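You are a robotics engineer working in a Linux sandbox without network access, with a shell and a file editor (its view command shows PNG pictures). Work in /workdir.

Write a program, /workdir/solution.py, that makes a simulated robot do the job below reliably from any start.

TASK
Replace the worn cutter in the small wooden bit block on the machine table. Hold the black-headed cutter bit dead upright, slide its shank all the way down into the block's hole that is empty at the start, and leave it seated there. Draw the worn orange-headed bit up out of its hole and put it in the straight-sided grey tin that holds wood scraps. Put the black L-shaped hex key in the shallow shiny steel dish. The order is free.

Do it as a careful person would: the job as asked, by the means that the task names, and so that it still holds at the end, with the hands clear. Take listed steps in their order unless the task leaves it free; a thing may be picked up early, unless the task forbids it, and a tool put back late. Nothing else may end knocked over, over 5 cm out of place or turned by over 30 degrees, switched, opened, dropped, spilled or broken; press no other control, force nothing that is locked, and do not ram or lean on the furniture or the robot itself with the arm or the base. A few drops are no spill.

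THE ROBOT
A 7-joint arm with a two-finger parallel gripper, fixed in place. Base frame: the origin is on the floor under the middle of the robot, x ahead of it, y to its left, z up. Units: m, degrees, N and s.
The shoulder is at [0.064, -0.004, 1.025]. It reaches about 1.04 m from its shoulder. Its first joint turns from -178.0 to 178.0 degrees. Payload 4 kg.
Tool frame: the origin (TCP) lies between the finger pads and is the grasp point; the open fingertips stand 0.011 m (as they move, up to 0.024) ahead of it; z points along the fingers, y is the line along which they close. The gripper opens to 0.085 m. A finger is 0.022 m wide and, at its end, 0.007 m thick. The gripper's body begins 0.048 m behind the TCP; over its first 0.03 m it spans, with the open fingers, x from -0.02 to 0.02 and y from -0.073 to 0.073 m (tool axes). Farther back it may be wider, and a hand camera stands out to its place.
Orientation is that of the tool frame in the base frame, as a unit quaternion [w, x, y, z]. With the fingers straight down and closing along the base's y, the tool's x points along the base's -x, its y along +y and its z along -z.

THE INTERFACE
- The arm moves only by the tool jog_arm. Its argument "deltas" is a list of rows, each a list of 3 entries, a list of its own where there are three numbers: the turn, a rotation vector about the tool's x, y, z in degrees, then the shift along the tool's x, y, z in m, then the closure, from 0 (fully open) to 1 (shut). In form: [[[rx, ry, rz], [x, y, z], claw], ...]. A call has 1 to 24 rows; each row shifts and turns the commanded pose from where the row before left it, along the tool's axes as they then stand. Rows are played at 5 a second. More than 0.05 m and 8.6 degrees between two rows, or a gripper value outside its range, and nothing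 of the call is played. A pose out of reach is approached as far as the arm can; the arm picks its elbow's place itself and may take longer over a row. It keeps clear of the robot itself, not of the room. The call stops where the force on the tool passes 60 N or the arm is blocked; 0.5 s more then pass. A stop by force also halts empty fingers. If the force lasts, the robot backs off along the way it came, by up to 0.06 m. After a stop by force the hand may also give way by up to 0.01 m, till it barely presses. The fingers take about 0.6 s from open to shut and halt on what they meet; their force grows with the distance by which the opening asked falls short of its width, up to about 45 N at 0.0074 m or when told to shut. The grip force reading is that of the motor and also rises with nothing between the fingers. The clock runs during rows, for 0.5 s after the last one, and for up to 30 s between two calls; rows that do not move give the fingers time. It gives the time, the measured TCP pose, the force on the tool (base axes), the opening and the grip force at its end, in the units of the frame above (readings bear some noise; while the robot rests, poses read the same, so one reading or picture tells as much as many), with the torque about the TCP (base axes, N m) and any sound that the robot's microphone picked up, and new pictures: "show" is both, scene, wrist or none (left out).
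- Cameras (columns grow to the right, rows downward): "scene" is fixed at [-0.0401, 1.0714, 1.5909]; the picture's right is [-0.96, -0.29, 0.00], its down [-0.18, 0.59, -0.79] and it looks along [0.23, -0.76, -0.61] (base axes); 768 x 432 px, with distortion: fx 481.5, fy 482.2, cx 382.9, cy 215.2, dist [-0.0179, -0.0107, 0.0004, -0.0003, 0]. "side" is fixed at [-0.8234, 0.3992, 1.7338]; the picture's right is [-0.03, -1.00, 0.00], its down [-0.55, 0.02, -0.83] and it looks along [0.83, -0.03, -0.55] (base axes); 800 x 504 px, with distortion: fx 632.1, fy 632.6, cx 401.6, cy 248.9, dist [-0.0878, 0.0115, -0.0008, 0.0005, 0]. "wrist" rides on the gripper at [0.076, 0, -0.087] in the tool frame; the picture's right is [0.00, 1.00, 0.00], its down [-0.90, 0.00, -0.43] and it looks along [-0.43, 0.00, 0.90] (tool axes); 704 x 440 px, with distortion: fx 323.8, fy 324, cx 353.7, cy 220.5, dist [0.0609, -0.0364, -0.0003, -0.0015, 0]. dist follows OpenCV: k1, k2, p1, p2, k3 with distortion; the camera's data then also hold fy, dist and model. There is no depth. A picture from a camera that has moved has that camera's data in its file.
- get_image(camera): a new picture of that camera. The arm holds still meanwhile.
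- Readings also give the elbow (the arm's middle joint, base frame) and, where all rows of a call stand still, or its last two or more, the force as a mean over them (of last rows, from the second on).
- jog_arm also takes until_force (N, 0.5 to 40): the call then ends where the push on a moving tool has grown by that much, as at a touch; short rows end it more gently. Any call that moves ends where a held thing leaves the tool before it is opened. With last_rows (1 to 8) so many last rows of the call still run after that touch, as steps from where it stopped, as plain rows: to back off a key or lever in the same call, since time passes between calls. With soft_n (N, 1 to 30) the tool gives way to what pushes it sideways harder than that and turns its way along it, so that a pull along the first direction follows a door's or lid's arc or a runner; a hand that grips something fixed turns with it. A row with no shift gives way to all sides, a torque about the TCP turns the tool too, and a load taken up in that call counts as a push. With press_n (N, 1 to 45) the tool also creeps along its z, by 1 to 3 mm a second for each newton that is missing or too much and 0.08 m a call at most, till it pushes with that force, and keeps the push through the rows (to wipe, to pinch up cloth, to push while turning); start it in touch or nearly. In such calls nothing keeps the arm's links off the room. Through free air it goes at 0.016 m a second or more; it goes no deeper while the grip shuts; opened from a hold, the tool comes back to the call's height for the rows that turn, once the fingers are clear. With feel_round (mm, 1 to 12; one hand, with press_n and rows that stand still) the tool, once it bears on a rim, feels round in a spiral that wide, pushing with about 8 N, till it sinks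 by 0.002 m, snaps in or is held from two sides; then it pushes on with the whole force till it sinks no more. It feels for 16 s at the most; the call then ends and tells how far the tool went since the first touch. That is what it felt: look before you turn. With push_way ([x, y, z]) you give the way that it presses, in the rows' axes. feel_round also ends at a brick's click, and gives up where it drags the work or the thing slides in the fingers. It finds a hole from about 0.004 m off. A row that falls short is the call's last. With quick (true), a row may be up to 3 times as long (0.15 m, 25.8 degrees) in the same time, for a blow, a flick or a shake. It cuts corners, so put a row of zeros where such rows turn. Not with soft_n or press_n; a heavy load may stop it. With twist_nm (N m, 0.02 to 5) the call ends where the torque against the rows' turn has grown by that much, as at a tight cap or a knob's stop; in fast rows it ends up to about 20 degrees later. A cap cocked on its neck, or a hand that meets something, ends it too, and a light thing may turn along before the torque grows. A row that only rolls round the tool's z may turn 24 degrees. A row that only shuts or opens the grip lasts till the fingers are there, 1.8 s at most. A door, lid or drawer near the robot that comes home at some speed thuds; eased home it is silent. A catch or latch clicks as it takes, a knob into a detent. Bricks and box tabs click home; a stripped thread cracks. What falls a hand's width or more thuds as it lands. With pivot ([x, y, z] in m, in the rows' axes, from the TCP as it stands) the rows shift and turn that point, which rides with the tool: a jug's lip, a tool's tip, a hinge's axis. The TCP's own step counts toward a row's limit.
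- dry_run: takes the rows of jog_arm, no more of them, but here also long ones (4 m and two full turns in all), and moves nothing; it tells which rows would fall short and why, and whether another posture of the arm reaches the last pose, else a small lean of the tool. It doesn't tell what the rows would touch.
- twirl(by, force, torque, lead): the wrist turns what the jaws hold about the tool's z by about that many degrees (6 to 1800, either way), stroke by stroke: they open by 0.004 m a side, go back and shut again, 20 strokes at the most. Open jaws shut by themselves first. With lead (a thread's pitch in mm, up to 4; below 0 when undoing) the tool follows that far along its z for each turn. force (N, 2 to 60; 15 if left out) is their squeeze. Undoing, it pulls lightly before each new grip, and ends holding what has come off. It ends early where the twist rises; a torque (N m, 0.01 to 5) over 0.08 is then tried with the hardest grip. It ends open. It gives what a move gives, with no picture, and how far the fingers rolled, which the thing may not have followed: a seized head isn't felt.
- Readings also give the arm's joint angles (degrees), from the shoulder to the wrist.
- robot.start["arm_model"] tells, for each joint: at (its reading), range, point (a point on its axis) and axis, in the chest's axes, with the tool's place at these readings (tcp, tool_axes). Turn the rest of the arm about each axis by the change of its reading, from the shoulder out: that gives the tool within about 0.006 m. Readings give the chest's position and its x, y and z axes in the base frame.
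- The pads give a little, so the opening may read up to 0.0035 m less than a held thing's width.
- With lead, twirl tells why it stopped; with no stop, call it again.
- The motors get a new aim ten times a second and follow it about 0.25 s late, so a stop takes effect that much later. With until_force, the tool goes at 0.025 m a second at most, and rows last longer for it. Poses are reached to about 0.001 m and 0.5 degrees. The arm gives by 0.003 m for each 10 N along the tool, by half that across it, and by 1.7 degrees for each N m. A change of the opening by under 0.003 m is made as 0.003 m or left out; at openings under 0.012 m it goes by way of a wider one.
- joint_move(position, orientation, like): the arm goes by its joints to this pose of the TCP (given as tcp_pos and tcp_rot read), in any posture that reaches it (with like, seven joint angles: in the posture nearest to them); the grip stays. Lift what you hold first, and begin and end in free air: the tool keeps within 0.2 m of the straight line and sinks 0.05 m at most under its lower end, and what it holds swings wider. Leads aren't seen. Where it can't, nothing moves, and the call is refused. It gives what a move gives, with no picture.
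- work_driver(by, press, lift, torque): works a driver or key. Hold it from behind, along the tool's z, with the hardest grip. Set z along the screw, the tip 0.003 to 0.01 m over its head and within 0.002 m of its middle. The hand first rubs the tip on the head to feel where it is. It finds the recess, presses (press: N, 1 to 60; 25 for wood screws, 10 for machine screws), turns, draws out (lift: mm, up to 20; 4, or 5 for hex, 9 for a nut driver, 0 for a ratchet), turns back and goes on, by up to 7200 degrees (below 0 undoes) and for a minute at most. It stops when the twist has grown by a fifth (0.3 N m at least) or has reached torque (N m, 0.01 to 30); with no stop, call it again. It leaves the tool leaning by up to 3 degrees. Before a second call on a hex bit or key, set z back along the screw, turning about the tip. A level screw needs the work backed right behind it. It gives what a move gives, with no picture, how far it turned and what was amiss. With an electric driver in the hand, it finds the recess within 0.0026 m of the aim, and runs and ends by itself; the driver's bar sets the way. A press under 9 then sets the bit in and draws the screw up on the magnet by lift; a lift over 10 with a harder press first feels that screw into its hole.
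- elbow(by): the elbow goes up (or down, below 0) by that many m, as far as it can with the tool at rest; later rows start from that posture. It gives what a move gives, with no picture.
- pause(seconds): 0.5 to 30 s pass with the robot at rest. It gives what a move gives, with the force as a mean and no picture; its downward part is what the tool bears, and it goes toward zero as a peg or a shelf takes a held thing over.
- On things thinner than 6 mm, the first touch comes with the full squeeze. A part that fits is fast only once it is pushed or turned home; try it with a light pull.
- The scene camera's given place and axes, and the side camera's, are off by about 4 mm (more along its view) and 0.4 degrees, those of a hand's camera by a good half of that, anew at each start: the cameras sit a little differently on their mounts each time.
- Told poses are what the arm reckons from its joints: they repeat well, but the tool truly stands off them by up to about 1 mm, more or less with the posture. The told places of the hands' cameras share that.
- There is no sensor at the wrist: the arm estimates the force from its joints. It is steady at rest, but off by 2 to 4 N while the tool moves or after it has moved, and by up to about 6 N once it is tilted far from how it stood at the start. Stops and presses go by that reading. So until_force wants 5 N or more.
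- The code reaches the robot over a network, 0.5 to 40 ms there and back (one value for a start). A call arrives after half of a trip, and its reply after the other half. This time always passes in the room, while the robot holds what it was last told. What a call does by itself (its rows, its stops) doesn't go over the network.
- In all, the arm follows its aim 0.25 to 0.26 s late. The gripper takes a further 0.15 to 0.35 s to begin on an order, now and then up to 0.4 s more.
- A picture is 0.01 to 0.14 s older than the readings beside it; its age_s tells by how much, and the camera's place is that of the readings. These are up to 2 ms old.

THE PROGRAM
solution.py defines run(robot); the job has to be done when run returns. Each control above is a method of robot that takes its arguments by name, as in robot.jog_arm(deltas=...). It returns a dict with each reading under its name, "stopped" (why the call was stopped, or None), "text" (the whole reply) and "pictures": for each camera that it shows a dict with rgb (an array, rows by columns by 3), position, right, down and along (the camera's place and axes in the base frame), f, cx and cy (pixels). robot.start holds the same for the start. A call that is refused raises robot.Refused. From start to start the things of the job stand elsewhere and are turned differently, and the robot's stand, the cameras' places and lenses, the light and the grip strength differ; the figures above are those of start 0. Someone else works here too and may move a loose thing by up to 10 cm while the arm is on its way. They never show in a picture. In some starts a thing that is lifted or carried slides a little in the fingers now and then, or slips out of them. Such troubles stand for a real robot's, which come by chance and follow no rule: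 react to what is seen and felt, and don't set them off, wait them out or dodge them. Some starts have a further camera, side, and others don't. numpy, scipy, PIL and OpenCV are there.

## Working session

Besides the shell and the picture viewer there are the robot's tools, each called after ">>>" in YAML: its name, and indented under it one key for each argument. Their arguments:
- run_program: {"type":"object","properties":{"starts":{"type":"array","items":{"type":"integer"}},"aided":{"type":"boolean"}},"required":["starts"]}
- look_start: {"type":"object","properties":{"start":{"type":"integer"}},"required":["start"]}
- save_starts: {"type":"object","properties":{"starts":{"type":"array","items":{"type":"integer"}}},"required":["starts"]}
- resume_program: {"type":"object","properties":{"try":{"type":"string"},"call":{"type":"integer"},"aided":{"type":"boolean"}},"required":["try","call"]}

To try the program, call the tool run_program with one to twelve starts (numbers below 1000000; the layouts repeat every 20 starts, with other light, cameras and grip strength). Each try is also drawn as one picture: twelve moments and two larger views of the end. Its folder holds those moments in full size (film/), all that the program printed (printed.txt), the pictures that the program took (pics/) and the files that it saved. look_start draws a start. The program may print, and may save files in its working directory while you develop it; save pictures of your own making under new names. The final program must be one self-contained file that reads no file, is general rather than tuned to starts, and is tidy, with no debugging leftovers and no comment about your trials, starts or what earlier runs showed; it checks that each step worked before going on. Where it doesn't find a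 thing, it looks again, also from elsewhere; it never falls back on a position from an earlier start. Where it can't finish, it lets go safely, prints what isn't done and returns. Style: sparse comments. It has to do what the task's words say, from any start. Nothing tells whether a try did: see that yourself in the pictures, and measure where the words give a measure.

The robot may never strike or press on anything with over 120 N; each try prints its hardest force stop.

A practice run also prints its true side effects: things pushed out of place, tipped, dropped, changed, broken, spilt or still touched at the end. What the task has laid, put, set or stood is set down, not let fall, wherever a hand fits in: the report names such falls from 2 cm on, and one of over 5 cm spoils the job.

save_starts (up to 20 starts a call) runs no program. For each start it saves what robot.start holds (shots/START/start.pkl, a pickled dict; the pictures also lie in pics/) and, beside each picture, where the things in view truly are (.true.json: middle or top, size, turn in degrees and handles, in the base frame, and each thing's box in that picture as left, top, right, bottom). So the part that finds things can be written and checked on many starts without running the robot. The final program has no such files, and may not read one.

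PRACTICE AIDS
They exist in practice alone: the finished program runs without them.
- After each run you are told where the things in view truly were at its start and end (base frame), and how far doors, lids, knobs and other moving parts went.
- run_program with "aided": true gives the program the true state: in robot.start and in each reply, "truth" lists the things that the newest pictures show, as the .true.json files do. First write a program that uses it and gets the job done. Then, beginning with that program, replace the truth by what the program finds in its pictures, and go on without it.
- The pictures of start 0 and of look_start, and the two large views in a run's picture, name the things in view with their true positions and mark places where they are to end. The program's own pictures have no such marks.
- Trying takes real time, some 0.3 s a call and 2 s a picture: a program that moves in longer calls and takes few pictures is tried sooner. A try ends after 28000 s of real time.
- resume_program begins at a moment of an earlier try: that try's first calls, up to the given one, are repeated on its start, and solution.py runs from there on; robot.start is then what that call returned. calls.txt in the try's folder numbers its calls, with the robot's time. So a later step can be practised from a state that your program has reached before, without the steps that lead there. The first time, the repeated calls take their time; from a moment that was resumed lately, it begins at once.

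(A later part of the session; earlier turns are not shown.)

```bash
cd /workdir/dev; cat job.py
```

```text
# ---------------------------------------------------------------- grips

@dataclass
class Grip:
    place: np.ndarray
    angles: tuple
    opening: float
    width: float
    cost: float = 0.0


def key_grips(key):
    grips = []
    for along, across in ((0.036, 0), (0.024, 0), (0.05, 0), (0.065, 0), (0.08, 0), (0, 0.022)):
        place = key.point(along, across) + (tip_reach(0.02) - KEY_R) * UP
        grips += [Grip(place, (key.yaw + 90 * bool(across) + turn, 0, 0), 0.02, 2 * KEY_R, 8 * abs(along - 0.036))
                  for turn in (0, 180)]
    return grips


def bit_grips(bit, leans):
    """Ways to take a bit; an upright one is taken with one of these leans, the first if possible."""
    yaws = range(0, 360, 10)
    if bit.tilt < 10:
        return [Grip(bit.head - 0.009 * pointing(yaw, lean), (yaw, lean, 0), 0.054, 2 * HEAD_R, 0.5 * rank)
                for rank, lean in enumerate(leans) for yaw in yaws]
    if bit.tilt > 170:
        return [Grip(bit.tip + 0.009 * UP, (yaw, 0, 0), 0.034, 2 * SHANK_R) for yaw in yaws]

    # Held by its rim with the camera away from the tip, a lying bit can be turned upright in the hand.
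    heading, shank = bearing(bit.axis), bit.head + 0.03 * bit.axis
    grips = [Grip(bit.head + 0.011 * UP, (heading + turn, 0, 0), opening, 2 * HEAD_R, cost + narrow)
             for turn, cost in ((180, 0.0), (0, 1.0)) for opening, narrow in ((0.052, 0.0), (0.043, 0.15))]
    grips += [Grip(shank + 0.018 * UP, (heading + turn, 0, 0), 0.026, 2 * SHANK_R, 1.4) for turn in (0, 180)]
    return grips + [Grip(bit.head + 0.002 * bit.axis + 0.031 * UP, (heading + turn, 0, 0), 0.026, 0.008, 1.6)
                    for turn in (90, -90)]


def righting(axis):
    """The lean and roll that make this axis of the tool point straight down."""
    return float(np.degrees(np.arctan2(-axis[0], axis[2]))), float(np.degrees(np.arcsin(axis[1])))


# ---------------------------------------------------------------- the job

class Job:
    def __init__(self, robot):
        self.arm = Arm(robot)
        self.things = {}
        self.doubts = []  # (name, place) where a close look didn't show that thing
        self.failed = []  # grips that didn't work
        self.load = None  # name of what the hand holds
        self.body = None  # its points, in tool axes
        self.bit = None  # a held bit's pose, in tool axes
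        self.view = None

    # -------- finding

    def look(self):
        self.view = self.arm.look()
        if self.load:
            return self.view.without(self.arm.place + self.body @ self.arm.axes.T)
        return self.view

    def floor_at(self, point):
        """The height on which a bit stands here, and the height up to which it is hidden."""
        block = self.things.get(BLOCK)
        if block and block.covers(point):
            in_hole = min(apart(point, block.hole(end)) for end in (1, -1)) < 0.014
            return TABLE + BLOCK_H - HOLE_DEPTH * in_hole, TABLE + BLOCK_H
        dish = self.things.get(DISH)
        return TABLE + FLOOR * bool(dish and apart(point, dish.place) < DISH_R), TABLE - 0.005

    def find_bit(self, kind, views, middle, half):
        found = []
        for search, least in ((upright_bits, 0.54), (fallen_bits, 0.45)):
            for bit in search(views, middle, half, kind, self.floor_at):
                bit.score -= 0.12 * sum(name == kind and apart(p, bit.head) < 0.015 for name, p in self.doubts)
                if bit.score > least:
                    found.append(bit)
            if best(found, 0.62):
                break
        return best(found, 0.0)

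    def find(self, name, views, middle, half):
        if name == BLOCK:
            thing = find_block(views, middle, half + 0.06)
            if thing and not self.faces_its_way(thing, views):
                thing.yaw += 180
        elif name in (TIN, DISH):
            other = self.things.get(DISH if name == TIN else TIN)
            thing = find_round(views, middle, half, *((TIN_R, TIN_H) if name == TIN else (DISH_R, DISH_H)))
            if thing and other and apart(thing.place, other.place) < DISH_R:
                thing = None
        elif name == KEY:
            thing = find_key(views, middle, half)
        else:
            thing = self.find_bit(name, views, middle, half)
        if thing:
            self.things[name] = thing
        return thing

    def faces_its_way(self, block, views):
        if BLOCK in self.things:
            return abs(wrap(block.yaw - self.things[BLOCK].yaw)) < 90

        def emptiness(end):
            head = grid(block.hole(end), 0.012, 0.002, block.place[2] + REACH - HOLE_DEPTH + HEAD_HALF)
            return match(views, lambda v: block.shape(v, (end,), 0))[0] - from_above(views, head, orangeness)[0].mean()
        return emptiness(1) > emptiness(-1)

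    def survey(self, names, shift=0.0):
        """Looks over all that the arm can reach, along a near and a far arc."""
        near = [(0.42 + shift, 1.22, 12, a, a) for a in (-25, 0, 25, 48, 70)]
        far = [(0.50, 1.24 - shift, 34, a, 1.2 * a + 300 * shift) for a in (68, 42, 16, -10)]
        if azimuth(self.arm.place) > 30:
            near, far = near[::-1], far[::-1]
        views = []
        for radius, z, lean, side, yaw in near + far:
            try:
                self.travel(at(radius * flat(side), z), (yaw, lean, 0))
            except Trouble:
                continue
            views.append(self.look())
        return views and [name for name in names if self.find(name, views, (0.32, 0.2), 0.62)]

    def vantages(self, place):
        for distance, shift in ((0.19, (0, 0)), (0.25, (-0.05, 0)), (0.22, (0, 0.07)), (0.22, (0.03, -0.07))):
            side = azimuth(place)
            target = at(place, TABLE + 0.01) + shift[0] * flat(side) + shift[1] * flat(side + 90)
            poses = [(target - distance * pointing(side, lean), (side, lean, 0)) for lean in (0, 12, 24, 36)]
            yield from [pose for pose in poses if reachable(*pose)][:1]

    def locate(self, name):
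        """Finds a thing from close by, looking from elsewhere and then everywhere if it isn't there."""
        for shift in (None, 0.0, 0.04):
            known = name in self.things if shift is None else self.survey([name], shift)
            if not known:
                continue
            for pose in list(self.vantages(self.things[name].place)):
                self.travel(*pose)
                before = self.things[name].place
                thing = self.find(name, [self.look()], before, 0.17)
                if thing and (name not in (TIN, DISH, BLOCK) or apart(thing.place, before) < 0.03):
                    return thing
                if thing:
                    self.travel(*next(self.vantages(thing.place), pose))
                    return self.find(name, [self.look()], thing.place, 0.17) or thing
            self.doubts.append((name, self.things[name].place))
        raise Trouble(f"the {name} is nowhere to be seen")

    # -------- room

    def ground(self, points, margin, skip=None):
        heights = [thing.height(points, margin) for name, thing in self.things.items() if name not in (skip, self.load)]
        return np.max([np.zeros(len(points)), *heights], 0)

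    def lowest(self, place, angles, points, margin, skip=None):
        """How low the TCP may be here before these points of the tool come near a thing."""
        spots = at(place, 0) + points @ attitude(*angles).T
        return (self.ground(spots, margin, skip) - spots[:, 2]).max()

    def crowding(self, place, angles, opening, skip=None):
        hand = hand_points(opening)
        for cost, margin in ((0.0, 0.025), (0.1, 0.012), (0.3, 0.006), (0.7, 0.002)):
            if self.lowest(place, angles, hand, margin, skip) < place[2] - 0.002:
                return cost
        return 3.0

    def effort(self, place, angles):
        twist = wrap(angles[0] - azimuth(place))
        bend = 4 * abs(stretch(place, angles) - 0.39) if angles[1] > STEEP else abs(twist) / 1500
        return bend + abs(twist - self.arm.twist) / 2000

    def poses(self, anchor, target, lean, roll=0.0):
        """Poses within reach that bring this point of the tool to the target."""
        for yaw in range(0, 360, 5):
            angles = (yaw, lean, roll)
            place = target - attitude(*angles) @ anchor
            if reachable(place, angles) and reachable(place + 0.07 * UP, angles):
                yield place, angles

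    # -------- moving

    def withdraw(self):
        arm = self.arm
        heights = [z for z in np.arange(arm.place[2], HOVER + 0.01, 0.01)
                   if stretch(at(arm.place, z), arm.angles) < 0.79]
        arm.rise(max(heights, default=0.0))
        if arm.angles[1] > STEEP:
            arm.go(arm.place, (arm.angles[0], 0, 0))

    def travel(self, place, angles):
        self.withdraw()
        self.arm.swing(place, angles)

    def carry(self, place, angles):
        """Takes the load there, no higher than the things on the way demand."""
        arm = self.arm
        way = np.linspace(arm.place, place, 20)
        level = (angles[0], 0, 0) if max(angles[1], arm.angles[1]) > STEEP else angles
        hang = max(-(self.body @ attitude(*a)[2]).min() for a in (arm.angles, level, angles))
        z = max(self.ground(way, 0.07).max() + 0.014, TABLE + 0.03) + hang
        arm.rise(z, step=0.015)
        if arm.angles[1] > STEEP:
            arm.go(arm.place, (arm.angles[0], 0, 0))
        arm.go(at(place, max(z, place[2])), level, step=0.03)
        if angles[1] > STEEP or z > place[2]:
            arm.go(place, angles)

    # -------- taking and leaving

    def grips(self, name, thing, leans):
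        return key_grips(thing) if name == KEY else bit_grips(thing, leans)

    def choose(self, name, grips):
        def cost(i):
            g = grips[i]
            tried = sum(norm(g.place - f.place) < 0.008 and abs(wrap(g.angles[0] - f.angles[0])) < 35
                        for f in self.failed)
            return g.cost + self.effort(g.place, g.angles) + self.crowding(g.place, g.angles, g.opening, name) + tried
        options = [i for i, g in enumerate(grips)
                   if reachable(g.place, g.angles) and reachable(g.place + 0.05 * UP, g.angles)]
        if not options or cost(min(options, key=cost)) > 5:
            raise Trouble(f"the hand can't get at the {name}")
        return min(options, key=cost)

    def confirm(self, name, thing):
        """The thing's pose in a new picture, if it still lies there."""
        view = self.look()
        if name == KEY:
            now = fit_key([view], thing)
        else:
            rim = self.floor_at(thing.head)[1]
            now = slide([view], name, thing, grid((0, 0), 0.005, 0.001, 0).reshape(-1, 3), rim)
            now = fit_bit([view], name, now, thing.leeway, rim)
            if now.tilt < 10:
                now.score = max(now.score, cutters([view], now) - 0.25)
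        if now.score < 0.4:
            self.doubts.append((name, thing.place))
            raise Trouble(f"the {name} isn't where it was")
        self.things[name] = now
        return now

    def pick(self, name, leans=(0, 12, 24)):
        arm = self.arm
        thing = self.locate(name)
        grips = self.grips(name, thing, leans)
        choice = self.choose(name, grips)
        grip = grips[choice]
        above = max(self.lowest(grip.place, grip.angles, hand_points(w), 0.015) + 0.012 for w in (SPAN, grip.opening))
        above = at(grip.place, max(above, grip.place[2] + 0.035))
        heights = [z for z in np.arange(above[2], HOVER, 0.01) if reachable(at(above, z), grip.angles)]
        arm.grip(SPAN)
        self.travel(at(above, max(heights, default=above[2])), grip.angles)
        arm.go(above, grip.angles)

        thing = self.confirm(name, thing)
        grip = self.grips(name, thing, leans)[choice]
        self.failed.append(grip)
        arm.grip(grip.opening)
        arm.go(at(grip.place, above[2]), grip.angles, within=0.001)
        if arm.feel(grip.place + 0.008 * UP, step=0.004) or name != KEY and arm.feel(grip.place):
            raise Trouble(f"the fingers met something above the {name}")
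        if name == KEY:
            arm.feel(grip.place - 0.005 * UP)
            if arm.place[2] > grip.place[2] + 0.004:
                raise Trouble("the fingers didn't get down beside the hex key")
            arm.play([[[0, 0, 0], [0, 0, 0.001], arm.claw]])
        arm.grip(0)
        if not (arm.holds() and abs(arm.width - grip.width) < 0.004):
            arm.grip(grip.opening)
            raise Trouble(f"the fingers missed the {name}")
        self.failed.pop()
        self.load, self.body = name, (thing.body() - arm.place) @ arm.axes
        if name != KEY:
            self.take_note(thing)
        arm.rise(arm.place[2] + (0.03 if self.floor_at(thing.place)[1] > TABLE else 0.012), step=0.006)
        self.check_hold()

    def take_note(self, bit):
        arm = self.arm
        self.bit = Bit((bit.head - arm.place) @ arm.axes, bit.axis @ arm.axes)
        self.body = self.bit.body()

    def check_hold(self):
        if not self.arm.holds():
            raise Trouble(f"the {self.load} slipped out of the fingers")

    def measure_bit(self):
        """The held bit's pose in the newest picture."""
        arm = self.arm
        self.check_hold()
        bit = held_bit(self.view, self.load, Bit(arm.place + arm.axes @ self.bit.head, arm.axes @ self.bit.axis),
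                       arm.axes)
        if not bit:
            raise Trouble(f"the {self.load} can't be made out between the fingers")
        self.take_note(bit)
        return bit

    def release(self):
        """Opens the fingers, and notes where the load was left."""
        arm = self.arm
        middle = arm.place + arm.axes @ self.body.mean(0)
        if self.load == KEY:
            key = self.things[KEY]
            self.things[KEY] = Key(key.corner + at(middle - key.place, 0), key.yaw, key.hand)
        else:
            self.things[self.load] = Bit(arm.place + arm.axes @ self.bit.head, arm.axes @ self.bit.axis)
        self.load = None
        arm.grip(arm.width + 0.011)

    def set_down(self, rest, deepest):
        """Lowers the load till it bears on something, and leaves it there."""
        arm = self.arm
        for z, step in ((rest + 0.016, 0.005), (deepest, 0.002)):
            if arm.feel(at(arm.place, max(z, deepest)), step):
                if arm.place[2] > max(rest + 0.018, deepest + 0.008):
                    raise Trouble(f"the {self.load} met something on its way down")
                arm.play([[[0, 0, 0], (0.0007 * arm.axes[2]).tolist(), arm.claw]])
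                break
        self.check_hold()
        self.release()
        arm.rise(arm.place[2] + 0.03, step=0.01)

    def put_aside(self):
        """Sets the load down on a free part of the table, in a way that it can be taken from anew."""
        arm, middle = self.arm, self.body.mean(0)
        lean = 0.0 if self.load == KEY else righting(self.bit.axis)[0]
        lean = 66.0 if abs(lean) > 150 else lean if -30 < lean < STEEP else 0.0
        ends = [self.things[name].place for name in (BLOCK, DISH) if name in self.things] or [arm.place]
        spots = np.linspace(ends[0], ends[-1], 17)
        tight = sum(self.ground(spots, margin) > 0 for margin in (0.02, 0.035, 0.05, 0.065, 0.08))
        spot = spots[np.argmin(tight + 3 * apart(spots, arm.place))]
        hang = -(self.body @ attitude(0, lean)[2]).min()

        def cost(pose):
            place, angles = at(pose[0], TABLE + hang), pose[1]
            awkward = self.load != KEY and abs(wrap(bearing(attitude(*angles) @ self.bit.axis) - azimuth(spot))) < 50
            return self.effort(place, angles) + self.crowding(place, angles, arm.width + 0.011) + awkward
        poses = list(self.poses(middle, at(spot, TABLE + 0.02), lean))
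        place, angles = min(poses, key=cost, default=(arm.place, arm.angles))
        above = self.lowest(place, angles, hand_points(arm.width), 0.02) + 0.02
        self.carry(at(place, max(above, TABLE + hang + 0.05)), angles)
        self.set_down(TABLE + hang, TABLE + hang - 0.015)

    def recover(self):
        arm = self.arm
        try:
            if self.load and arm.holds():
                self.put_aside()
        except Trouble:
            if arm.holds():
                arm.feel(at(arm.place, TABLE), step=0.003)
        if self.load:
            self.release()
        self.withdraw()

    # -------- tin and dish

    def plan_into(self, vessel):
        """The pose that sets the load deepest into the vessel, where it will rest, and the hand's limit."""
        hand, plans = hand_points(self.arm.width + 0.011), []
        hand = hand[hand[:, 2] > -0.15]
        upright = 0.0 if self.load == KEY else righting(self.bit.axis)[0]
        leans = [0] if self.load == KEY else {0, 12, 24, 36, round(np.clip(upright, -20, LYING))}
        shifts = [np.zeros(3)] + [r * flat(a) for r in (0.012, 0.023) for a in range(0, 360, 30)]
        for lean in leans:
            for place, angles in list(self.poses(np.zeros(3), vessel.place, lean))[::2]:
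                axes = attitude(*angles)
                body, fingers = self.body @ axes.T, hand @ axes.T
                centre = at(cv2.minEnclosingCircle(body[:, :2].astype(np.float32))[0], 0)
                for shift in shifts:
                    place = at(vessel.place + shift - centre, 0)
                    floor = vessel.height(place + body, 0.004)
                    gaps = apart((shift - centre + body)[:, None], vessel.scraps).min(1, initial=1.0)
                    floor = np.maximum(floor, (gaps < 0.003) * (TABLE + SCRAP_TOP))
                    rest = (floor - body[:, 2]).max()
                    limit = (vessel.height(place + fingers, 0.004) - fingers[:, 2]).max()
                    bottom = max(rest, limit) + body[:, 2].min() + 3 * max(limit - rest, 0)
                    cost = 50 * bottom + 8 * norm(shift) + abs(lean - upright) / 60 + self.effort(vessel.place, angles)
                    plans.append((cost, place, angles, rest, limit))
        if not plans:
            raise Trouble(f"the {self.load} can't be taken that far")
        return min(plans, key=lambda plan: plan[0])[1:]

    def stow(self, name):
        for _ in range(4):
            before = self.things[name]
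            place, angles, rest, limit = self.plan_into(before)
            hang = max(-(self.body @ attitude(*angles)[2]).min(), 0.03)
            self.carry(at(place, max(before.place[2] + hang, limit) + 0.015), angles)
            now = self.find(name, [self.look()], before.place, 0.13) or self.locate(name)
            now.scraps = before.scraps
            if apart(now.place, before.place) < 0.012 and apart(self.arm.place, place) < 0.01:
                self.arm.go(at(place + now.place - before.place, self.arm.place[2]), angles, within=0.001)
                return self.set_down(rest, max(rest - 0.008, limit - 0.001))
        raise Trouble(f"the {name} doesn't stay in view")

    def worn_bit_done(self):
        tin = self.locate(TIN)
        floor = grid(tin.place, 0.04, 0.002, TABLE + SCRAP_TOP)
        tin.scraps = (floor - tin.place)[from_above([self.view], floor, woodiness)[0] > 0.3]
        inside = grid(tin.place, TIN_R, 0.002, TABLE + 0.045)
        orange = from_above([self.view], inside, orangeness)[0] * (apart(inside, tin.place) < TIN_R)
        return (orange > 0.5).sum() > 12

    def stow_worn_bit(self):
        tin = self.things[TIN].place
        leans = [lean for lean in (0, 12, 24, 36) if stretch(tin + 0.08 * UP, (azimuth(tin), lean, 0)) < 0.77]
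        self.pick(ORANGE, leans[:1] + [0, 12, 24])
        self.stow(TIN)

    def key_done(self):
        dish = self.locate(DISH)
        key = find_key([self.view], dish.place, 0.05, TABLE + FLOOR + 0.001)
        return bool(key) and apart(key.place, dish.place) < 0.03

    def stow_key(self):
        self.pick(KEY)
        self.stow(DISH)

    # -------- the new bit

    def new_bit_done(self):
        block = self.locate(BLOCK)
        seated = Bit(block.hole(1) + (REACH - HOLE_DEPTH) * UP, -UP)
        bit = slide([self.view], BLACK, seated, grid((0, 0), 0.003, 0.001, 0).reshape(-1, 3), block.place[2])
        bit = fit_bit([self.view], BLACK, bit, [0.003, 0.003, 0.006, 0.3, 0.3], block.place[2])
        return bit.score > 0.3 and cutters([self.view], bit) > 0.5 and bit.head[2] < seated.head[2] + 0.007

    def insertable(self):
        lean, roll = righting(self.bit.axis)
        return (-25 < lean < 9 or 68 < lean < 84) and abs(roll) < 10  # in between, the head hides the tip

    def approach(self):
        """Brings the bit, upright, to where the whole block is in view."""
        lean, roll = righting(self.bit.axis)
        hole, width = self.things[BLOCK].hole(1), self.arm.width + 0.011
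        back = 0.12 if lean > STEEP else 0.02
        poses = [(place, angles) for place, angles in self.poses(self.bit.tip, hole - HOLE_DEPTH * UP, lean, roll)
                 if reachable(place - back * flat(angles[0]), angles)]
        if not poses:
            raise Trouble("the hole is out of reach")
        place, angles = min(poses, key=lambda pose: self.effort(*pose) + self.crowding(*pose, width))
        place = place - back * flat(angles[0]) + (HOLE_DEPTH + 0.018) * UP
        clear = self.lowest(place, angles, np.vstack([self.body, hand_points(width)]), 0.015) + 0.012
        self.carry(at(place, max(place[2], clear)), angles)

    def aim(self):
        """Holds the bit upright just above the hole; gives its tip and the hole as one picture shows them."""
        arm = self.arm
        for _ in range(4):
            self.approach()
            before, overview = self.things[BLOCK], self.look()
            self.measure_bit()
            if not self.insertable():
                raise Trouble("the black bit sits askew in the fingers")
            block = self.find(BLOCK, [overview], before.place, 0.1)
            if not block:
                self.locate(BLOCK)
            if not block or apart(block.place, before.place) > 0.03:
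                continue
            for _ in range(3):
                angles = (arm.angles[0], *righting(self.bit.axis))
                away = unit(at(arm.place + arm.axes @ self.bit.tip - self.view.eye, 0))
                arm.go(block.hole(1) + 0.012 * away + 0.016 * UP - attitude(*angles) @ self.bit.tip, angles, step=0.02)
                view = self.look()
                bit = self.measure_bit()
                block = fit_block([overview, view], block, holes=(1,))
                hole = fit_hole(view, block)
                if hole is None or not self.insertable():
                    break
                self.things[BLOCK] = block
                if bit.tilt < 1.2:
                    return bit.tip, hole
        raise Trouble("the black bit can't be lined up with the hole")

    def push_in(self, tip, hole):
        """Lowers the tip into the hole; tells whether it went down to the bottom."""
        arm = self.arm
        entry = arm.place + hole - tip
        arm.go(entry + 0.004 * UP, (arm.angles[0], *righting(self.bit.axis)), step=0.01, within=0.0004)
        if arm.feel(entry - 0.005 * UP, step=0.001):
            return False
        for force in (6.0, 10.0, 14.0):
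            arm.feel(entry - (HOLE_DEPTH + 0.006) * UP, force=force)
            if arm.place[2] < entry[2] - HOLE_DEPTH + 0.003:
                return True
        return False

    def seat_new_bit(self):
        arm = self.arm
        self.pick(BLACK)
        if not self.insertable():
            return self.put_aside()
        for ahead, aside in ((0, 0), (0, 0), (1, 0), (-1, 0), (0, 1), (0, -1)):
            tip, hole = self.aim()
            above = arm.place[2]
            if self.push_in(tip, hole + 0.0008 * (ahead * flat(arm.angles[0]) + aside * flat(arm.angles[0] + 90))):
                self.check_hold()
                self.release()
                return arm.rise(above, step=0.01)
            arm.rise(above, step=0.006)
        raise Trouble("the black bit doesn't go into the hole")


def run(robot):
    job = Job(robot)
    tasks = [("the worn bit isn't in the tin", job.worn_bit_done, job.stow_worn_bit),
             ("the new bit isn't seated", job.new_bit_done, job.seat_new_bit),
             ("the hex key isn't in the dish", job.key_done, job.stow_key)]
    job.survey([BLOCK, DISH, TIN, KEY, ORANGE, BLACK])
    undone = {}
    for tries in (4, 3, 3, 0):
        undone, acted = {}, False
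        for complaint, done, work in tasks:
            undone[complaint] = "it wasn't seen there"
            for attempt in range(tries + 1):
                try:
                    if done():
                        del undone[complaint]
                        break
                    if attempt < tries:
                        acted = True
                        work()
                except Trouble as trouble:
                    undone[complaint] = str(trouble)
                    with suppress(Trouble):
                        job.recover()
        if not acted and not undone:
            break
    with suppress(Trouble):
        job.withdraw()
    for complaint, reason in undone.items():
        print(f"Not done: {complaint} ({reason}).")
    if not undone:
        print("Done: the new bit is seated, the worn bit is in the tin and the hex key is in the dish.")
```

```bash
cd /workdir/dev; cat vision.py
```

```text
"""Replace the worn cutter in the bit block and put the hex key away."""
from contextlib import suppress
from copy import copy
from dataclasses import dataclass, field
from itertools import product

import cv2
import numpy as np
from scipy.spatial.transform import Rotation

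UP = np.array([0.0, 0.0, 1.0])
SHOULDER, WRIST, SPAN = np.array([0.06, 0.0, 1.025]), 0.31, 0.085  # WRIST: its distance behind the TCP
HOVER = 1.08
STEEP = 40.0  # beyond this lean the hand can only lie across the arm's plane
TABLE = 0.900
HEAD_R, HEAD_HALF, SHANK_R, REACH = 0.0163, 0.0032, 0.0049, 0.0488  # REACH: head's middle to tip
BLOCK_L, BLOCK_W, BLOCK_H = 0.150, 0.060, 0.032
HOLE_AT, HOLE_W, HOLE_DEPTH = 0.040, 0.012, 0.026
TIN_R, TIN_H, DISH_R, DISH_H, FLOOR = 0.053, 0.070, 0.069, 0.036, 0.004
DISH_FLOOR_R, SCRAP_TOP = 0.056, 0.016
KEY_LONG, KEY_SHORT, KEY_R = 0.092, 0.033, 0.0028
LYING = 76.0  # tilt of a bit that rests on its head's rim and its tip
BLACK, ORANGE, KEY, BLOCK, TIN, DISH = "black bit", "orange bit", "hex key", "bit block", "tin", "dish"
OUTWARD_RISE = {BLACK: np.array([1, 1, 1]) / 3, ORANGE: np.array([-1.0, 1.0, 0.0])}


# ---------------------------------------------------------------- geometry

def wrap(angle):
    return (angle + 180.0) % 360.0 - 180.0


def norm(v):
    return np.linalg.norm(v, axis=-1)


def unit(v):
    return v / (norm(v)[..., None] + 1e-12)


def apart(a, b):
    """Level distance."""
    return norm((a - b)[..., :2])


def at(p, z):
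    return np.array([p[0], p[1], z])


def flat(angle):
    a = np.radians(angle)
    return np.stack([np.cos(a), np.sin(a), 0 * a], -1)


def bearing(v):
    return float(np.degrees(np.arctan2(v[1], v[0])))


def pointing(heading, tilt):
    """Direction that is tilted from straight down toward a heading."""
    return flat(heading) * np.sin(np.radians(tilt)) - UP * np.cos(np.radians(tilt))


def attitude(yaw, lean=0.0, roll=0.0):
    """Tool axes: the camera's side faces yaw, the fingers lean toward it and roll to its left."""
    return Rotation.from_euler("ZXY", [yaw, roll, -lean], degrees=True).as_matrix() * [1, -1, -1]


def angles_of(axes):
    yaw, roll, pitch = Rotation.from_matrix(axes * [1, -1, -1]).as_euler("ZXY", degrees=True)
    return np.array([yaw, -pitch, roll])


def tip_reach(width):
    """How far the fingertips stand ahead of the TCP."""
    return np.sqrt(0.057 ** 2 - (width / 2 - 0.006) ** 2) - 0.033


def hand_slabs(width):
    """One half of the gripper as convex pieces, each a set of corners in tool axes."""
    w, tip = width / 2, tip_reach(width)
    pieces = [(0.0115, [(w, tip), (w + 0.008, tip), (w, tip - 0.039), (w + 0.008, tip - 0.039)]),
              (0.0140, [(w + 0.006, tip - 0.019), (w + 0.014, tip - 0.019),
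                        (w + 0.001, tip - 0.048), (w + 0.025, tip - 0.040)]),
              (0.0200, [(w + 0.001, tip - 0.043), (w + 0.028, tip - 0.035),
                        (0.006, -0.062), (0.062 + w / 4, -0.066)])]
    return [np.array([(s * x, y, z) for y, z in yz for s in (-1, 1)]) for x, yz in pieces]


def hand_points(width):
    """Points in and on the gripper, its camera and the wrist, in tool axes."""
    steps = [(1 - t, t) for t in np.linspace(0, 1, 5)]
    mix = np.array([np.einsum("i,j,k->ijk", *shares).ravel() for shares in product(steps, repeat=3)])
    fingers = [mix @ slab * [1, side, 1] for slab in hand_slabs(width) for side in (1, -1)]
    ring = flat(np.arange(0.0, 360.0, 15.0))
    body = [np.interp(back, [0.11, 0.14, 0.22, 0.26], [0.039, 0.052, 0.052, 0.068]) * ring - back * UP
            for back in np.arange(0.065, 0.38, 0.015)]
    camera = list(product((0.055, 0.075, 0.095), (-0.025, 0, 0.025), (-0.08, -0.11)))
    return np.vstack(fingers + body + [camera])


# ---------------------------------------------------------------- pictures

class View:
    """A picture of the hand camera, read at points of the room."""

    def __init__(self, picture, tcp, axes, width):
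        self.eye = np.asarray(picture["position"], float)
        self.axes = np.array([picture[k] for k in ("right", "down", "along")], float)
        self.f = np.array([picture["f"], picture.get("fy", picture["f"])])
        self.centre = np.array([picture["cx"], picture["cy"]])
        self.dist = np.asarray(picture.get("dist", np.zeros(5)), float)
        self.rgb = cv2.GaussianBlur(picture["rgb"].astype(np.float32), (0, 0), 0.7)
        self.log = np.log(self.rgb + 10)
        self.free = np.ones(self.rgb.shape[:2], np.float32)
        self.free = self.without(*(tcp + (slab * [1, side, 1]) @ axes.T
                                   for slab in hand_slabs(width) for side in (1, -1))).free
        usual = self.log[self.free > 0]
        self.level = float(np.median(usual.mean(1)))
        self.log -= np.median(usual - usual.mean(1, keepdims=True), axis=0)

    def without(self, *bodies):
        """This view, less what these convex bodies hide."""
        free, view = np.ones_like(self.free), copy(self)
        for points in bodies:
            cv2.fillConvexPoly(free, cv2.convexHull(self.pixels(points, limit=False).astype(np.int32)), 0)
        view.free = self.free * cv2.erode(free, np.ones((9, 9)), borderType=cv2.BORDER_CONSTANT, borderValue=0)
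        return view

    def pixels(self, points, limit=True):
        q = (points - self.eye) @ self.axes.T
        x, y = (q[..., i] / np.maximum(q[..., 2], 1e-3) for i in (0, 1))
        r2 = x * x + y * y
        k1, k2, p1, p2, k3 = self.dist
        r = np.minimum(r2, 2.0)
        radial = 1 + r * (k1 + r * (k2 + r * k3))
        uv = np.stack([x * radial + 2 * p1 * x * y + p2 * (r + 2 * x * x),
                       y * radial + 2 * p2 * x * y + p1 * (r + 2 * y * y)], -1) * self.f + self.centre
        return np.where(r2[..., None] < 2.0, uv, -99.0) if limit else uv

    def read(self, image, points):
        uv = self.pixels(points).astype(np.float32).reshape(-1, 2)
        count = len(uv)
        uv = np.pad(uv, ((0, -count % 1024), (0, 0))).reshape(-1, 1024, 2)
        values = cv2.remap(image, uv, None, cv2.INTER_LINEAR)
        return values.reshape(-1, *image.shape[2:])[:count].reshape(points.shape[:-1] + image.shape[2:])

    def sees(self, points):
        return self.read(self.free, points) > 0.99

    def grain(self, point):
        """Size of a pixel at this point."""
        return float(norm(point - self.eye) / self.f[0])

    def along_ray(self, point, z):
        return self.eye + (point - self.eye) * (z - self.eye[2]) / (point[2] - self.eye[2])


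@dataclass
class Outline:
    points: np.ndarray
    tangents: np.ndarray
    outward: np.ndarray
    weight: np.ndarray  # 0 where hidden
    rise: np.ndarray  # colour change expected on the way out, zero where it may go either way

    def normals(self, view):
        n = unit(np.cross(self.points - view.eye, self.tangents))
        return n * np.where((n * self.outward).sum(-1) < 0, -1, 1)[:, None]


def outline(*parts):
    """Joins (points, tangents, outward, weight, rise) parts, each broadcast over its points."""
    def column(i, shape):
        return np.concatenate([np.broadcast_to(p[i], (len(p[0]),) + shape) for p in parts]).astype(float)
    return Outline(column(0, (3,)), column(1, (3,)), column(2, (3,)), column(3, ()), column(4, (3,)))


def match(views, shape, shifts=np.zeros((1, 3))):
    """How well the pictures show an outline (-1 to 1), for each shift of it."""
    total, seen, whole = np.zeros(len(shifts)), np.zeros(len(shifts)), 0.0
    for view in views:
        o = shape(view)
        keep = o.weight > 0
        p = o.points[keep] + shifts[:, None]
        weight = view.sees(p) * o.weight[keep]
        if not weight.any():
            continue
        gap = max(1.3 * view.grain(o.points[0]), 0.0012)
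        n, t, rise = gap * o.normals(view)[keep], gap * o.tangents[keep], o.rise[keep]
        across = view.read(view.log, p + n) - view.read(view.log, p - n)
        along = view.read(view.log, p + t) - view.read(view.log, p - t)
        value = np.where(rise.any(-1), np.tanh((across * rise).sum(-1) / 0.25),
                         np.tanh((norm(across) - 1.5 * norm(along)) / 0.2))
        total += (value * weight).sum(1)
        seen += weight.sum(1)
        whole = max(whole, o.weight.sum())
    return total / np.maximum(seen + 0.1 * whole, max(0.8 * whole, 1e-6))


def fit(views, shape, guess, spread, spans=(0.003, 0.002, 0.0012, 0.0012)):
    """Moves shape(parameters, view) onto the nearest edges; spread says how far each may be off."""
    guess, spread = np.array(guess, float), np.array(spread, float)
    x = guess.copy()
    for span in spans:
        rows, misses = [np.diag(1 / spread)], [(guess - x) / spread]
        for view in views:
            o = shape(x, view)
            n, grain = o.normals(view), view.grain(o.points[0])
            count = int(max(span / grain, 2) * 2) + 1
            offsets = np.arange(-count - 1, count + 2) * grain / 2
            line = o.points[:, None] + offsets[:, None] * n[:, None]
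            colour = sum(view.read(view.rgb, line + k * grain * o.tangents[:, None]) for k in (-1, 0, 1)) / 3
            slope = (colour[:, 2:] - colour[:, :-2]) / (colour.mean(1, keepdims=True) + 15)
            strength = np.where(o.rise.any(-1)[:, None], (slope * o.rise[:, None]).sum(-1), norm(slope) / 1.7)
            inner = strength[:, 1:-1]
            peaks = (inner >= strength[:, :-2]) & (inner > strength[:, 2:]) & (inner > 0.015)
            rank = peaks * np.sqrt(np.abs(inner)) * np.exp(-0.5 * (offsets[2:-2] / offsets[-1]) ** 2)
            i, k = np.arange(len(n)), rank.argmax(1) + 1
            a, b, c = strength[i, k - 1], strength[i, k], strength[i, k + 1]
            miss = offsets[k + 1] + grain / 4 * (a - c) / np.minimum(a - 2 * b + c, -1e-6)
            weight = o.weight * peaks.any(1) * view.sees(o.points) * np.clip(b / 0.05, 0, 1)
            miss = np.where(weight > 0, miss, 0)
            weight = np.sqrt(weight / (1 + (miss / max(span / 2.5, grain / 2)) ** 2)) / grain
            moves = [((shape(x + d, view).points - o.points) * n).sum(-1) / d.sum()
                     for d in np.diag(spread * 1e-3)]
            rows.append(np.column_stack(moves) * weight[:, None])
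            misses.append(miss * weight)
        x += np.linalg.lstsq(np.vstack(rows), np.concatenate(misses), rcond=None)[0]
    return x


def grid(middle, half, step, z):
    ticks = np.arange(-round(half / step), round(half / step) + 1) * step
    x, y = np.meshgrid(middle[0] + ticks, middle[1] + ticks)
    return np.dstack([x, y, np.full_like(x, z)])


def from_above(views, points, measure):
    """Mean over the views of measure(colours on this level grid, view), and how many saw each point."""
    total, count = 0.0, 0.0
    for view in views:
        seen = view.sees(points)
        colours = np.where(seen[..., None], view.read(view.log, points), np.float32(view.level))
        seen = cv2.erode(seen.astype(np.float32), np.ones((3, 3)))
        total, count = total + measure(colours, view) * seen, count + seen
    return (total / (count + 0.3)).astype(np.float32), count


def peaks(score, radius, count, least):
    top = cv2.dilate(score, np.ones((2 * radius + 1, 2 * radius + 1)))
    found = np.argwhere((score >= top) & (score > least))
    return [tuple(i) for i in sorted(found, key=lambda i: -score[tuple(i)])[:count]]


def disc(size):
    return cv2.getStructuringElement(cv2.MORPH_ELLIPSE, (int(size) | 1, int(size) | 1))


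def darkness(colours, size, view):
    """How much darker than bright surroundings each spot of up to this size is (0 to 1)."""
    grey = colours.mean(2)
    around = cv2.morphologyEx(grey, cv2.MORPH_CLOSE, disc(size))
    return np.clip((around - grey) / 0.5, 0, 1) * np.clip((around - view.level + 0.8) / 0.3, 0, 1)


def woodiness(colours, view=None):
    return np.clip((colours[..., 0] - colours[..., 2] - 0.2) / 0.25, 0, 1)


def orangeness(colours, view=None):
    return np.clip((colours[..., 0] - colours[..., 1] - 0.35) / 0.12, 0, 1)


# ---------------------------------------------------------------- things

@dataclass
class Bit:
    head: np.ndarray
    axis: np.ndarray  # from the head to the tip
    score: float = 0.0

    @property
    def place(self):
        return self.head

    @property
    def tip(self):
        return self.head + REACH * self.axis

    @property
    def tilt(self):
        return float(np.degrees(np.arccos(np.clip(-self.axis[2], -1, 1))))

    def body(self):
        side = flat(bearing(self.axis) + 90)
        turns = np.radians(np.arange(0.0, 360.0, 20.0))[:, None]
        ring = np.cos(turns) * side + np.sin(turns) * np.cross(self.axis, side)
        rings = [(-HEAD_HALF - 0.002, HEAD_R), (HEAD_HALF, HEAD_R), (REACH / 2, SHANK_R), (REACH, SHANK_R)]
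        return np.vstack([self.head + station * self.axis + radius * ring for station, radius in rings])

    def height(self, points, margin):
        posts = [(self.head, HEAD_R, 0.005 + 0.012 * np.sin(np.radians(self.tilt)))]
        posts += [(self.head + s * self.axis, SHANK_R, SHANK_R) for s in np.linspace(0.015, REACH, 6)]
        return np.max([(apart(points, p) < radius + margin) * (p[2] + up) for p, radius, up in posts], 0)

    @property
    def leeway(self):
        """How far each part of a resting bit's pose may be from a first guess."""
        turn = [0.3, 0.3] if not 10 < self.tilt < 170 else [10, 1 if self.tilt < 80 else 10]
        return [0.005, 0.005, 0.001, *turn]

    def shape(self, view, kind, floor=0.0):
        a, to_eye = self.axis, view.eye - self.head
        height = to_eye @ a
        toward = unit(to_eye - height * a)
        side, apart = np.cross(a, toward), max(to_eye @ toward, 1e-6)

        def around(radius, station, angles):
            out = np.outer(np.cos(angles), toward) + np.outer(np.sin(angles), side)
            return self.head + np.reshape(station, (-1, 1)) * a + radius * out, out

        def rim(radius, station, end, count, rise):
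            angles = (np.arange(count) + 0.5) * 2 * np.pi / count
            points, out = around(radius, station, angles)
            shown = (end * (height - station) > 0) != (np.cos(angles) > radius / apart)
            return points, np.cross(a, out), out + end * a, shown, rise

        def flanks(radius, stations, rise):
            angle = np.arccos(min(radius / apart, 1.0))
            points, out = around(radius, np.tile(stations, 2), np.repeat([angle, -angle], len(stations)))
            return points, a, out, np.clip(2 * (apart - radius) / norm(to_eye), 0, 1), rise

        rise = OUTWARD_RISE[kind]
        head = [rim(HEAD_R, -HEAD_HALF, -1, 36, rise), rim(HEAD_R, HEAD_HALF, 1, 36, rise),
                flanks(HEAD_R, [-0.0015, 0.0015], rise)]
        shank = [rim(SHANK_R, REACH, 1, 20, 0), flanks(SHANK_R, np.linspace(0.007, REACH - 0.001, 14), 0)]
        o = outline(*head, *shank)
        rays = view.eye - o.points
        for station in (-HEAD_HALF, HEAD_HALF):
            middle = self.head + station * a
            t = (middle - o.points) @ a / (rays @ a + 1e-9)
            behind = (t > 0) & (t < 1) & (norm(o.points + t[:, None] * rays - middle) < HEAD_R + 0.001)
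            o.weight[behind & ~o.rise.any(1)] = 0
        o.weight[o.points[:, 2] < floor] = 0
        return o


@dataclass
class Block:
    place: np.ndarray  # middle of its top
    yaw: float  # toward the hole that was empty at the start
    score: float = 0.0

    def hole(self, end):
        return self.place + end * HOLE_AT * flat(self.yaw)

    def covers(self, points, margin=0.0):
        d = points - self.place
        return ((np.abs(d @ flat(self.yaw)) < BLOCK_L / 2 + margin)
                & (np.abs(d @ flat(self.yaw + 90)) < BLOCK_W / 2 + margin))

    def height(self, points, margin):
        return self.covers(points, margin) * (TABLE + BLOCK_H)

    def shape(self, view, holes=(), edges=1.0):
        def frame(middle, length, width, count, weight, rise):
            parts = []
            for turn in (0, 90, 180, 270):
                out, along = flat(self.yaw + turn), flat(self.yaw + turn + 90)
                far, long = (width, length) if turn % 180 else (length, width)
                points = middle + out * far / 2 + np.outer(np.linspace(-0.38, 0.38, count) * long, along)
                facing = edges and (view.eye - points[0]) @ out > 0 and length > HOLE_W
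                parts.append((points, along, out, weight * (0.2 if facing else 1),
                              np.ones(3) / -3 if facing else rise))
            return parts
        parts = frame(self.place, BLOCK_L, BLOCK_W, 14, edges, np.array([-1.0, 0.0, 1.0]))
        for end in holes:
            parts += frame(self.hole(end), HOLE_W, HOLE_W, 7, 1.0, np.ones(3) / 3)
        return outline(*parts)


@dataclass
class Round:
    place: np.ndarray  # middle of its rim
    radius: float
    score: float = 0.0
    scraps: np.ndarray = field(default_factory=lambda: np.zeros((0, 3)))  # from its middle

    def height(self, points, margin):
        floor_radius, rim = (TIN_R - 0.002, TIN_H) if self.radius == TIN_R else (DISH_FLOOR_R, DISH_H)
        distance = apart(points, self.place)
        return (distance < self.radius + margin) * (TABLE + np.where(distance < floor_radius - margin, FLOOR, rim))

    def shape(self, view):
        out = flat(np.arange(0.0, 360.0, 5.0))
        return outline((self.place + self.radius * out, np.cross(UP, out), out, 1.0, 0))


@dataclass
class Key:
    corner: np.ndarray
    yaw: float  # along the long arm
    hand: int  # side of the short arm
    score: float = 0.0

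    def point(self, along, across):
        return (self.corner + np.multiply.outer(along, flat(self.yaw))
                + np.multiply.outer(across, flat(self.yaw + 90 * self.hand)))

    @property
    def place(self):
        return self.point(KEY_LONG / 2, KEY_SHORT / 2)

    def body(self):
        long, short = np.linspace(0.004, KEY_LONG, 16), np.linspace(0.004, KEY_SHORT, 6)
        return np.vstack([self.point(long, 0 * long), self.point(0 * short, short)]) - KEY_R * UP

    def height(self, points, margin):
        return (apart(points[:, None], self.body()).min(1) < KEY_R + margin) * (self.corner[2] + KEY_R)

    def shape(self, view):
        parts, rise = [], np.ones(3) / 3
        for length, count, along, out in ((KEY_LONG, 16, flat(self.yaw), flat(self.yaw + 90)),
                                          (KEY_SHORT, 6, flat(self.yaw + 90 * self.hand), flat(self.yaw))):
            line = self.corner + np.outer(np.linspace(0.011, length - 0.002, count), along)
            parts += [(line + s * KEY_R * out, along, s * out, 1.0, rise) for s in (-1, 1)]
            parts.append((self.corner + length * along + np.outer([-0.001, 0.001], out), out, along, 2.0, rise))
        return outline(*parts)


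def best(found, least):
    return max((t for t in found if t.score > least), key=lambda t: t.score, default=None)


def fit_block(views, block, holes=()):
    x = fit(views, lambda x, v: Block(x[:3], x[3]).shape(v, holes), [*block.place, block.yaw],
            [0.02, 0.02, 0.003, 10], (0.010, 0.007, 0.004, 0.002, 0.0012, 0.0012)[2 * bool(holes):])
    block = Block(x[:3], x[3])
    block.score = match(views, block.shape)[0]
    return block


def fit_hole(view, block):
    """The middle of the hole for the new bit, or None where the picture doesn't show it."""
    x = fit([view], lambda x, v: Block(at(x, block.place[2]), block.yaw).shape(v, (1,), 0), block.place[:2],
            [0.001, 0.001], (0.0015, 0.001, 0.001))
    block = Block(at(x, block.place[2]), block.yaw)
    return block.hole(1) if match([view], lambda v: block.shape(v, (1,), 0))[0] > 0.4 else None


def find_block(views, middle, half):
    step = 0.004
    points = grid(middle, half, step, TABLE + BLOCK_H)
    wood, _ = from_above(views, points, woodiness)
    window, yaws, scores = grid((0, 0), 0.1, step, 0), np.arange(0.0, 180.0, 5.0), []
    for yaw in yaws:
        inside, near, around = (Block(np.zeros(3), yaw).covers(window, m) for m in (0, 0.004, 0.02))
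        kernel = inside / inside.sum() - (around & ~near) / (around & ~near).sum()
        scores.append(cv2.filter2D(wood, -1, kernel.astype(np.float32), borderType=cv2.BORDER_CONSTANT))
    scores, found = np.array(scores), []
    for i in peaks(scores.max(0), 15, 3, 0.2):
        block = fit_block(views, Block(points[i], yaws[scores[:, i[0], i[1]].argmax()]))
        block.score = min(block.score, 1.5 * scores[:, i[0], i[1]].max())
        found.append(block)
    return best(found, 0.35)


def find_round(views, middle, half, radius, height):
    step = 0.002
    points = grid(middle, half + radius, step, TABLE + height)

    def grain_direction(colours, view):
        gx, gy = (cv2.Sobel(colours, -1, *d, scale=0.125) for d in ((1, 0), (0, 1)))
        xx, yy, xy = (cv2.GaussianBlur(v.mean(2), (0, 0), 0.8) for v in (gx * gx, gy * gy, gx * gy))
        return np.array([xx - yy, 2 * xy]) / (xx + yy + 0.02 ** 2)

    directions, _ = from_above(views, points, grain_direction)
    window = grid((0, 0), radius + 0.004, step, 0)
    ring = np.exp(-0.5 * ((norm(window) - radius) / 0.0012) ** 2)
    angle = 2 * np.arctan2(window[..., 1], window[..., 0])
    score = sum(cv2.filter2D(f, -1, (k * ring / ring.sum()).astype(np.float32), borderType=cv2.BORDER_CONSTANT)
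                for f, k in zip(directions, (np.cos(angle), np.sin(angle))))
    found = []
    for i in peaks(score, 15, 4, 0.15):
        x = fit(views, lambda x, v: Round(x, radius).shape(v), points[i], [0.005, 0.005, 0.002])
        thing = Round(x, radius)
        thing.score = (score[i] + match(views, thing.shape)[0]) / 2
        found.append(thing)
    return best(found, 0.25)


def fit_key(views, key):
    x = fit(views, lambda x, v: Key(x[:3], x[3], key.hand).shape(v), [*key.corner, key.yaw],
            [0.005, 0.005, 0.001, 5])
    key = Key(x[:3], x[3], key.hand)
    key.score = match(views, key.shape)[0]
    return key


def find_key(views, middle, half, floor=TABLE):
    step, pad = 0.002, 55
    points = grid(middle, half + 0.05, step, floor + KEY_R)
    thin, _ = from_above(views, points, lambda colours, view: darkness(colours, 0.014 / step, view))
    corners = np.argwhere(cv2.dilate(thin, disc(3)) > 0.4)
    if not len(corners):
        return None
    padded = np.pad(thin, pad)
    long, short = np.linspace(0.006, KEY_LONG - 0.003, 14), np.linspace(0.006, KEY_SHORT - 0.003, 6)
    arms = [(long, 0 * long), (0 * short, short), (long, 0 * long - 0.008), (long[1:], 0 * long[1:] + 0.008),
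            (np.array([KEY_LONG + 0.006, 0, -0.008, 0]), np.array([0, KEY_SHORT + 0.006, 0, -0.008]))]
    score, pose = np.zeros_like(thin), np.zeros(thin.shape + (2,))
    for hand in (-1, 1):
        for yaw in np.arange(0.0, 360.0, 3.0):
            means = []
            for along, across in arms:
                d = np.round(Key(np.zeros(3), yaw, hand).point(along, across) / step).astype(int) + pad
                means.append(padded[corners[:, :1] + d[:, 1], corners[:, 1:] + d[:, 0]].mean(1))
            value = 0.65 * means[0] + 0.35 * means[1] - 0.4 * sum(means[2:])
            better = value > score[tuple(corners.T)]
            score[tuple(corners[better].T)], pose[tuple(corners[better].T)] = value[better], (yaw, hand)
    found = []
    for i in peaks(score, 10, 4, 0.2):
        key = fit_key(views, Key(points[i], *pose[i]))
        key.score = (score[i] + key.score) / 2
        found.append(key)
    return best(found, 0.4)


def fit_bit(views, kind, bit, spread, floor=0.0, **options):
    """spread: in x, y, z, then in degrees across and along the plane of the bit's tilt."""
    across = flat(bearing(bit.axis) + 90)
    along = np.cross(across, bit.axis)

    def made(x):
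        return Bit(x[:3], unit(bit.axis + np.radians(x[3]) * across + np.radians(x[4]) * along))

    result = made(fit(views, lambda x, v: made(x).shape(v, kind, floor), [*bit.head, 0, 0], spread, **options))
    result.score = match(views, lambda v: result.shape(v, kind, floor))[0]
    return result


def cutters(views, bit):
    """How well the face of an upright head shows its two bright cutters (0 to 1)."""
    face = grid((0, 0), 0.014, 0.001, 0)
    face = face[norm(face) < 0.0142]
    turns = np.arange(0.0, 180.0, 6.0)
    along, across = np.abs(flat(turns) @ face.T), np.abs(flat(turns + 90) @ face.T)
    patterns = np.clip((0.0018 + 0.22 * along - across) / 0.001, -1, 1)
    patterns = unit(patterns - patterns.mean(1, keepdims=True))
    face = face + bit.head + (HEAD_HALF + 0.002) * UP
    total, count = np.zeros(len(turns)), 0.02
    for view in views:
        if view.sees(face).all():
            blue = view.read(view.log, face)[:, 2]
            total += patterns @ blue / (np.sqrt(len(blue)) * (blue.std() + 0.02))
            count += 1
    return total.max() / count


def nearest(views, point, count=3):
    return sorted((v for v in views if v.sees(point[None])[0]), key=lambda v: v.grain(point))[:count]


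def slide(views, kind, bit, shifts, floor=0.0):
    scores = match(views, lambda v: bit.shape(v, kind, floor), shifts)
    return Bit(bit.head + shifts[scores.argmax()], bit.axis, scores.max())


def upright_bits(views, middle, half, kind, floor_at):
    step = 0.002
    window = grid((0, 0), 0.014, step, 0)
    ring = ((norm(window) > 0.004) & (norm(window) < 0.0145)).astype(np.float32)
    ring /= ring.sum()
    angle = 2 * np.arctan2(window[..., 1], window[..., 0]).astype(np.float32)

    def bow_tie(colours, view):
        grey = colours[..., 2]
        variance = cv2.filter2D(grey * grey, -1, ring) - cv2.filter2D(grey, -1, ring) ** 2
        waves = np.array([cv2.filter2D(grey, -1, ring * wave(angle)) for wave in (np.cos, np.sin)])
        tint = cv2.filter2D(orangeness(colours), -1, ring) > 0.15
        return waves / np.sqrt(np.abs(variance) + 0.005) * (tint == (kind == ORANGE))

    points = grid(middle, half, step, TABLE + 0.055)
    for i in peaks(np.hypot(*from_above(views, points, bow_tie)[0]), 4, 60, 0.15):
        near = nearest(views, points[i])
        if not near:
            continue
        floor, rim = floor_at(points[i])
        bit = Bit(near[0].along_ray(points[i], floor + REACH + 0.005) - 0.005 * UP, -UP)
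        if cutters(near, bit) > 0.4:
            bit = fit_bit(near, kind, bit, [0.002, 0.002, 0.001, 0.3, 0.3], rim)
            bit.score = 0.3 * bit.score + 0.7 * cutters(near, bit)
            yield bit


def fallen_bits(views, middle, half, kind, floor_at):
    step = 0.002

    def blob(colours, view):
        return orangeness(colours) if kind == ORANGE else darkness(colours, 0.05 / step, view)

    points = grid(middle, half, step, TABLE + 0.016)
    spots = from_above(views, points, blob)[0]
    spots = cv2.GaussianBlur(spots, (0, 0), 0.006 / step) - cv2.GaussianBlur(spots, (0, 0), 0.025 / step)
    poses = [(0, 180.0, 0.007)] + [(h, LYING, HEAD_R) for h in range(0, 360, 10)]
    poses += [(h, 115.0, HEAD_R) for h in range(0, 360, 15)]
    for i in peaks(spots, 7, 12 + int(30 * half), 0.1):
        near = nearest(views, points[i])
        if not near:
            continue
        floor, shifts = max(floor_at(points[i])), grid((0, 0), 0.008, step, 0).reshape(-1, 3)
        tried = [slide(near, kind, Bit(near[0].along_ray(points[i], floor + height), pointing(heading, tilt)),
                       shifts) for heading, tilt, height in poses]
        for bit in sorted((b for b in tried if b.score > 0.2), key=lambda b: -b.score)[:3]:
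            bit = fit_bit(near, kind, bit, bit.leeway)
            bit.score -= 0.06 * (90 < bit.tilt < 170)
            yield bit


def held_bit(view, kind, guess, axes):
    """The bit between the fingers, which may have slid or turned about the line that they close along."""
    ticks = np.arange(-0.012, 0.0121, 0.002)
    shifts = np.array(list(product(ticks, (-0.002, 0, 0.002), ticks))) @ axes.T
    tried = [slide([view], kind, Bit(guess.head, Rotation.from_rotvec(turn * axes[:, 1]).apply(guess.axis)), shifts)
             for turn in np.radians(np.arange(-40, 41, 4))]
    tried = [guess] + sorted(tried, key=lambda b: -b.score)[:3]
    return best([fit_bit([view], kind, bit, [0.004, 0.004, 0.004, 4, 4], spans=(0.003, 0.002, 0.001, 0.0008, 0.0008))
                 for bit in tried], 0.35)
```

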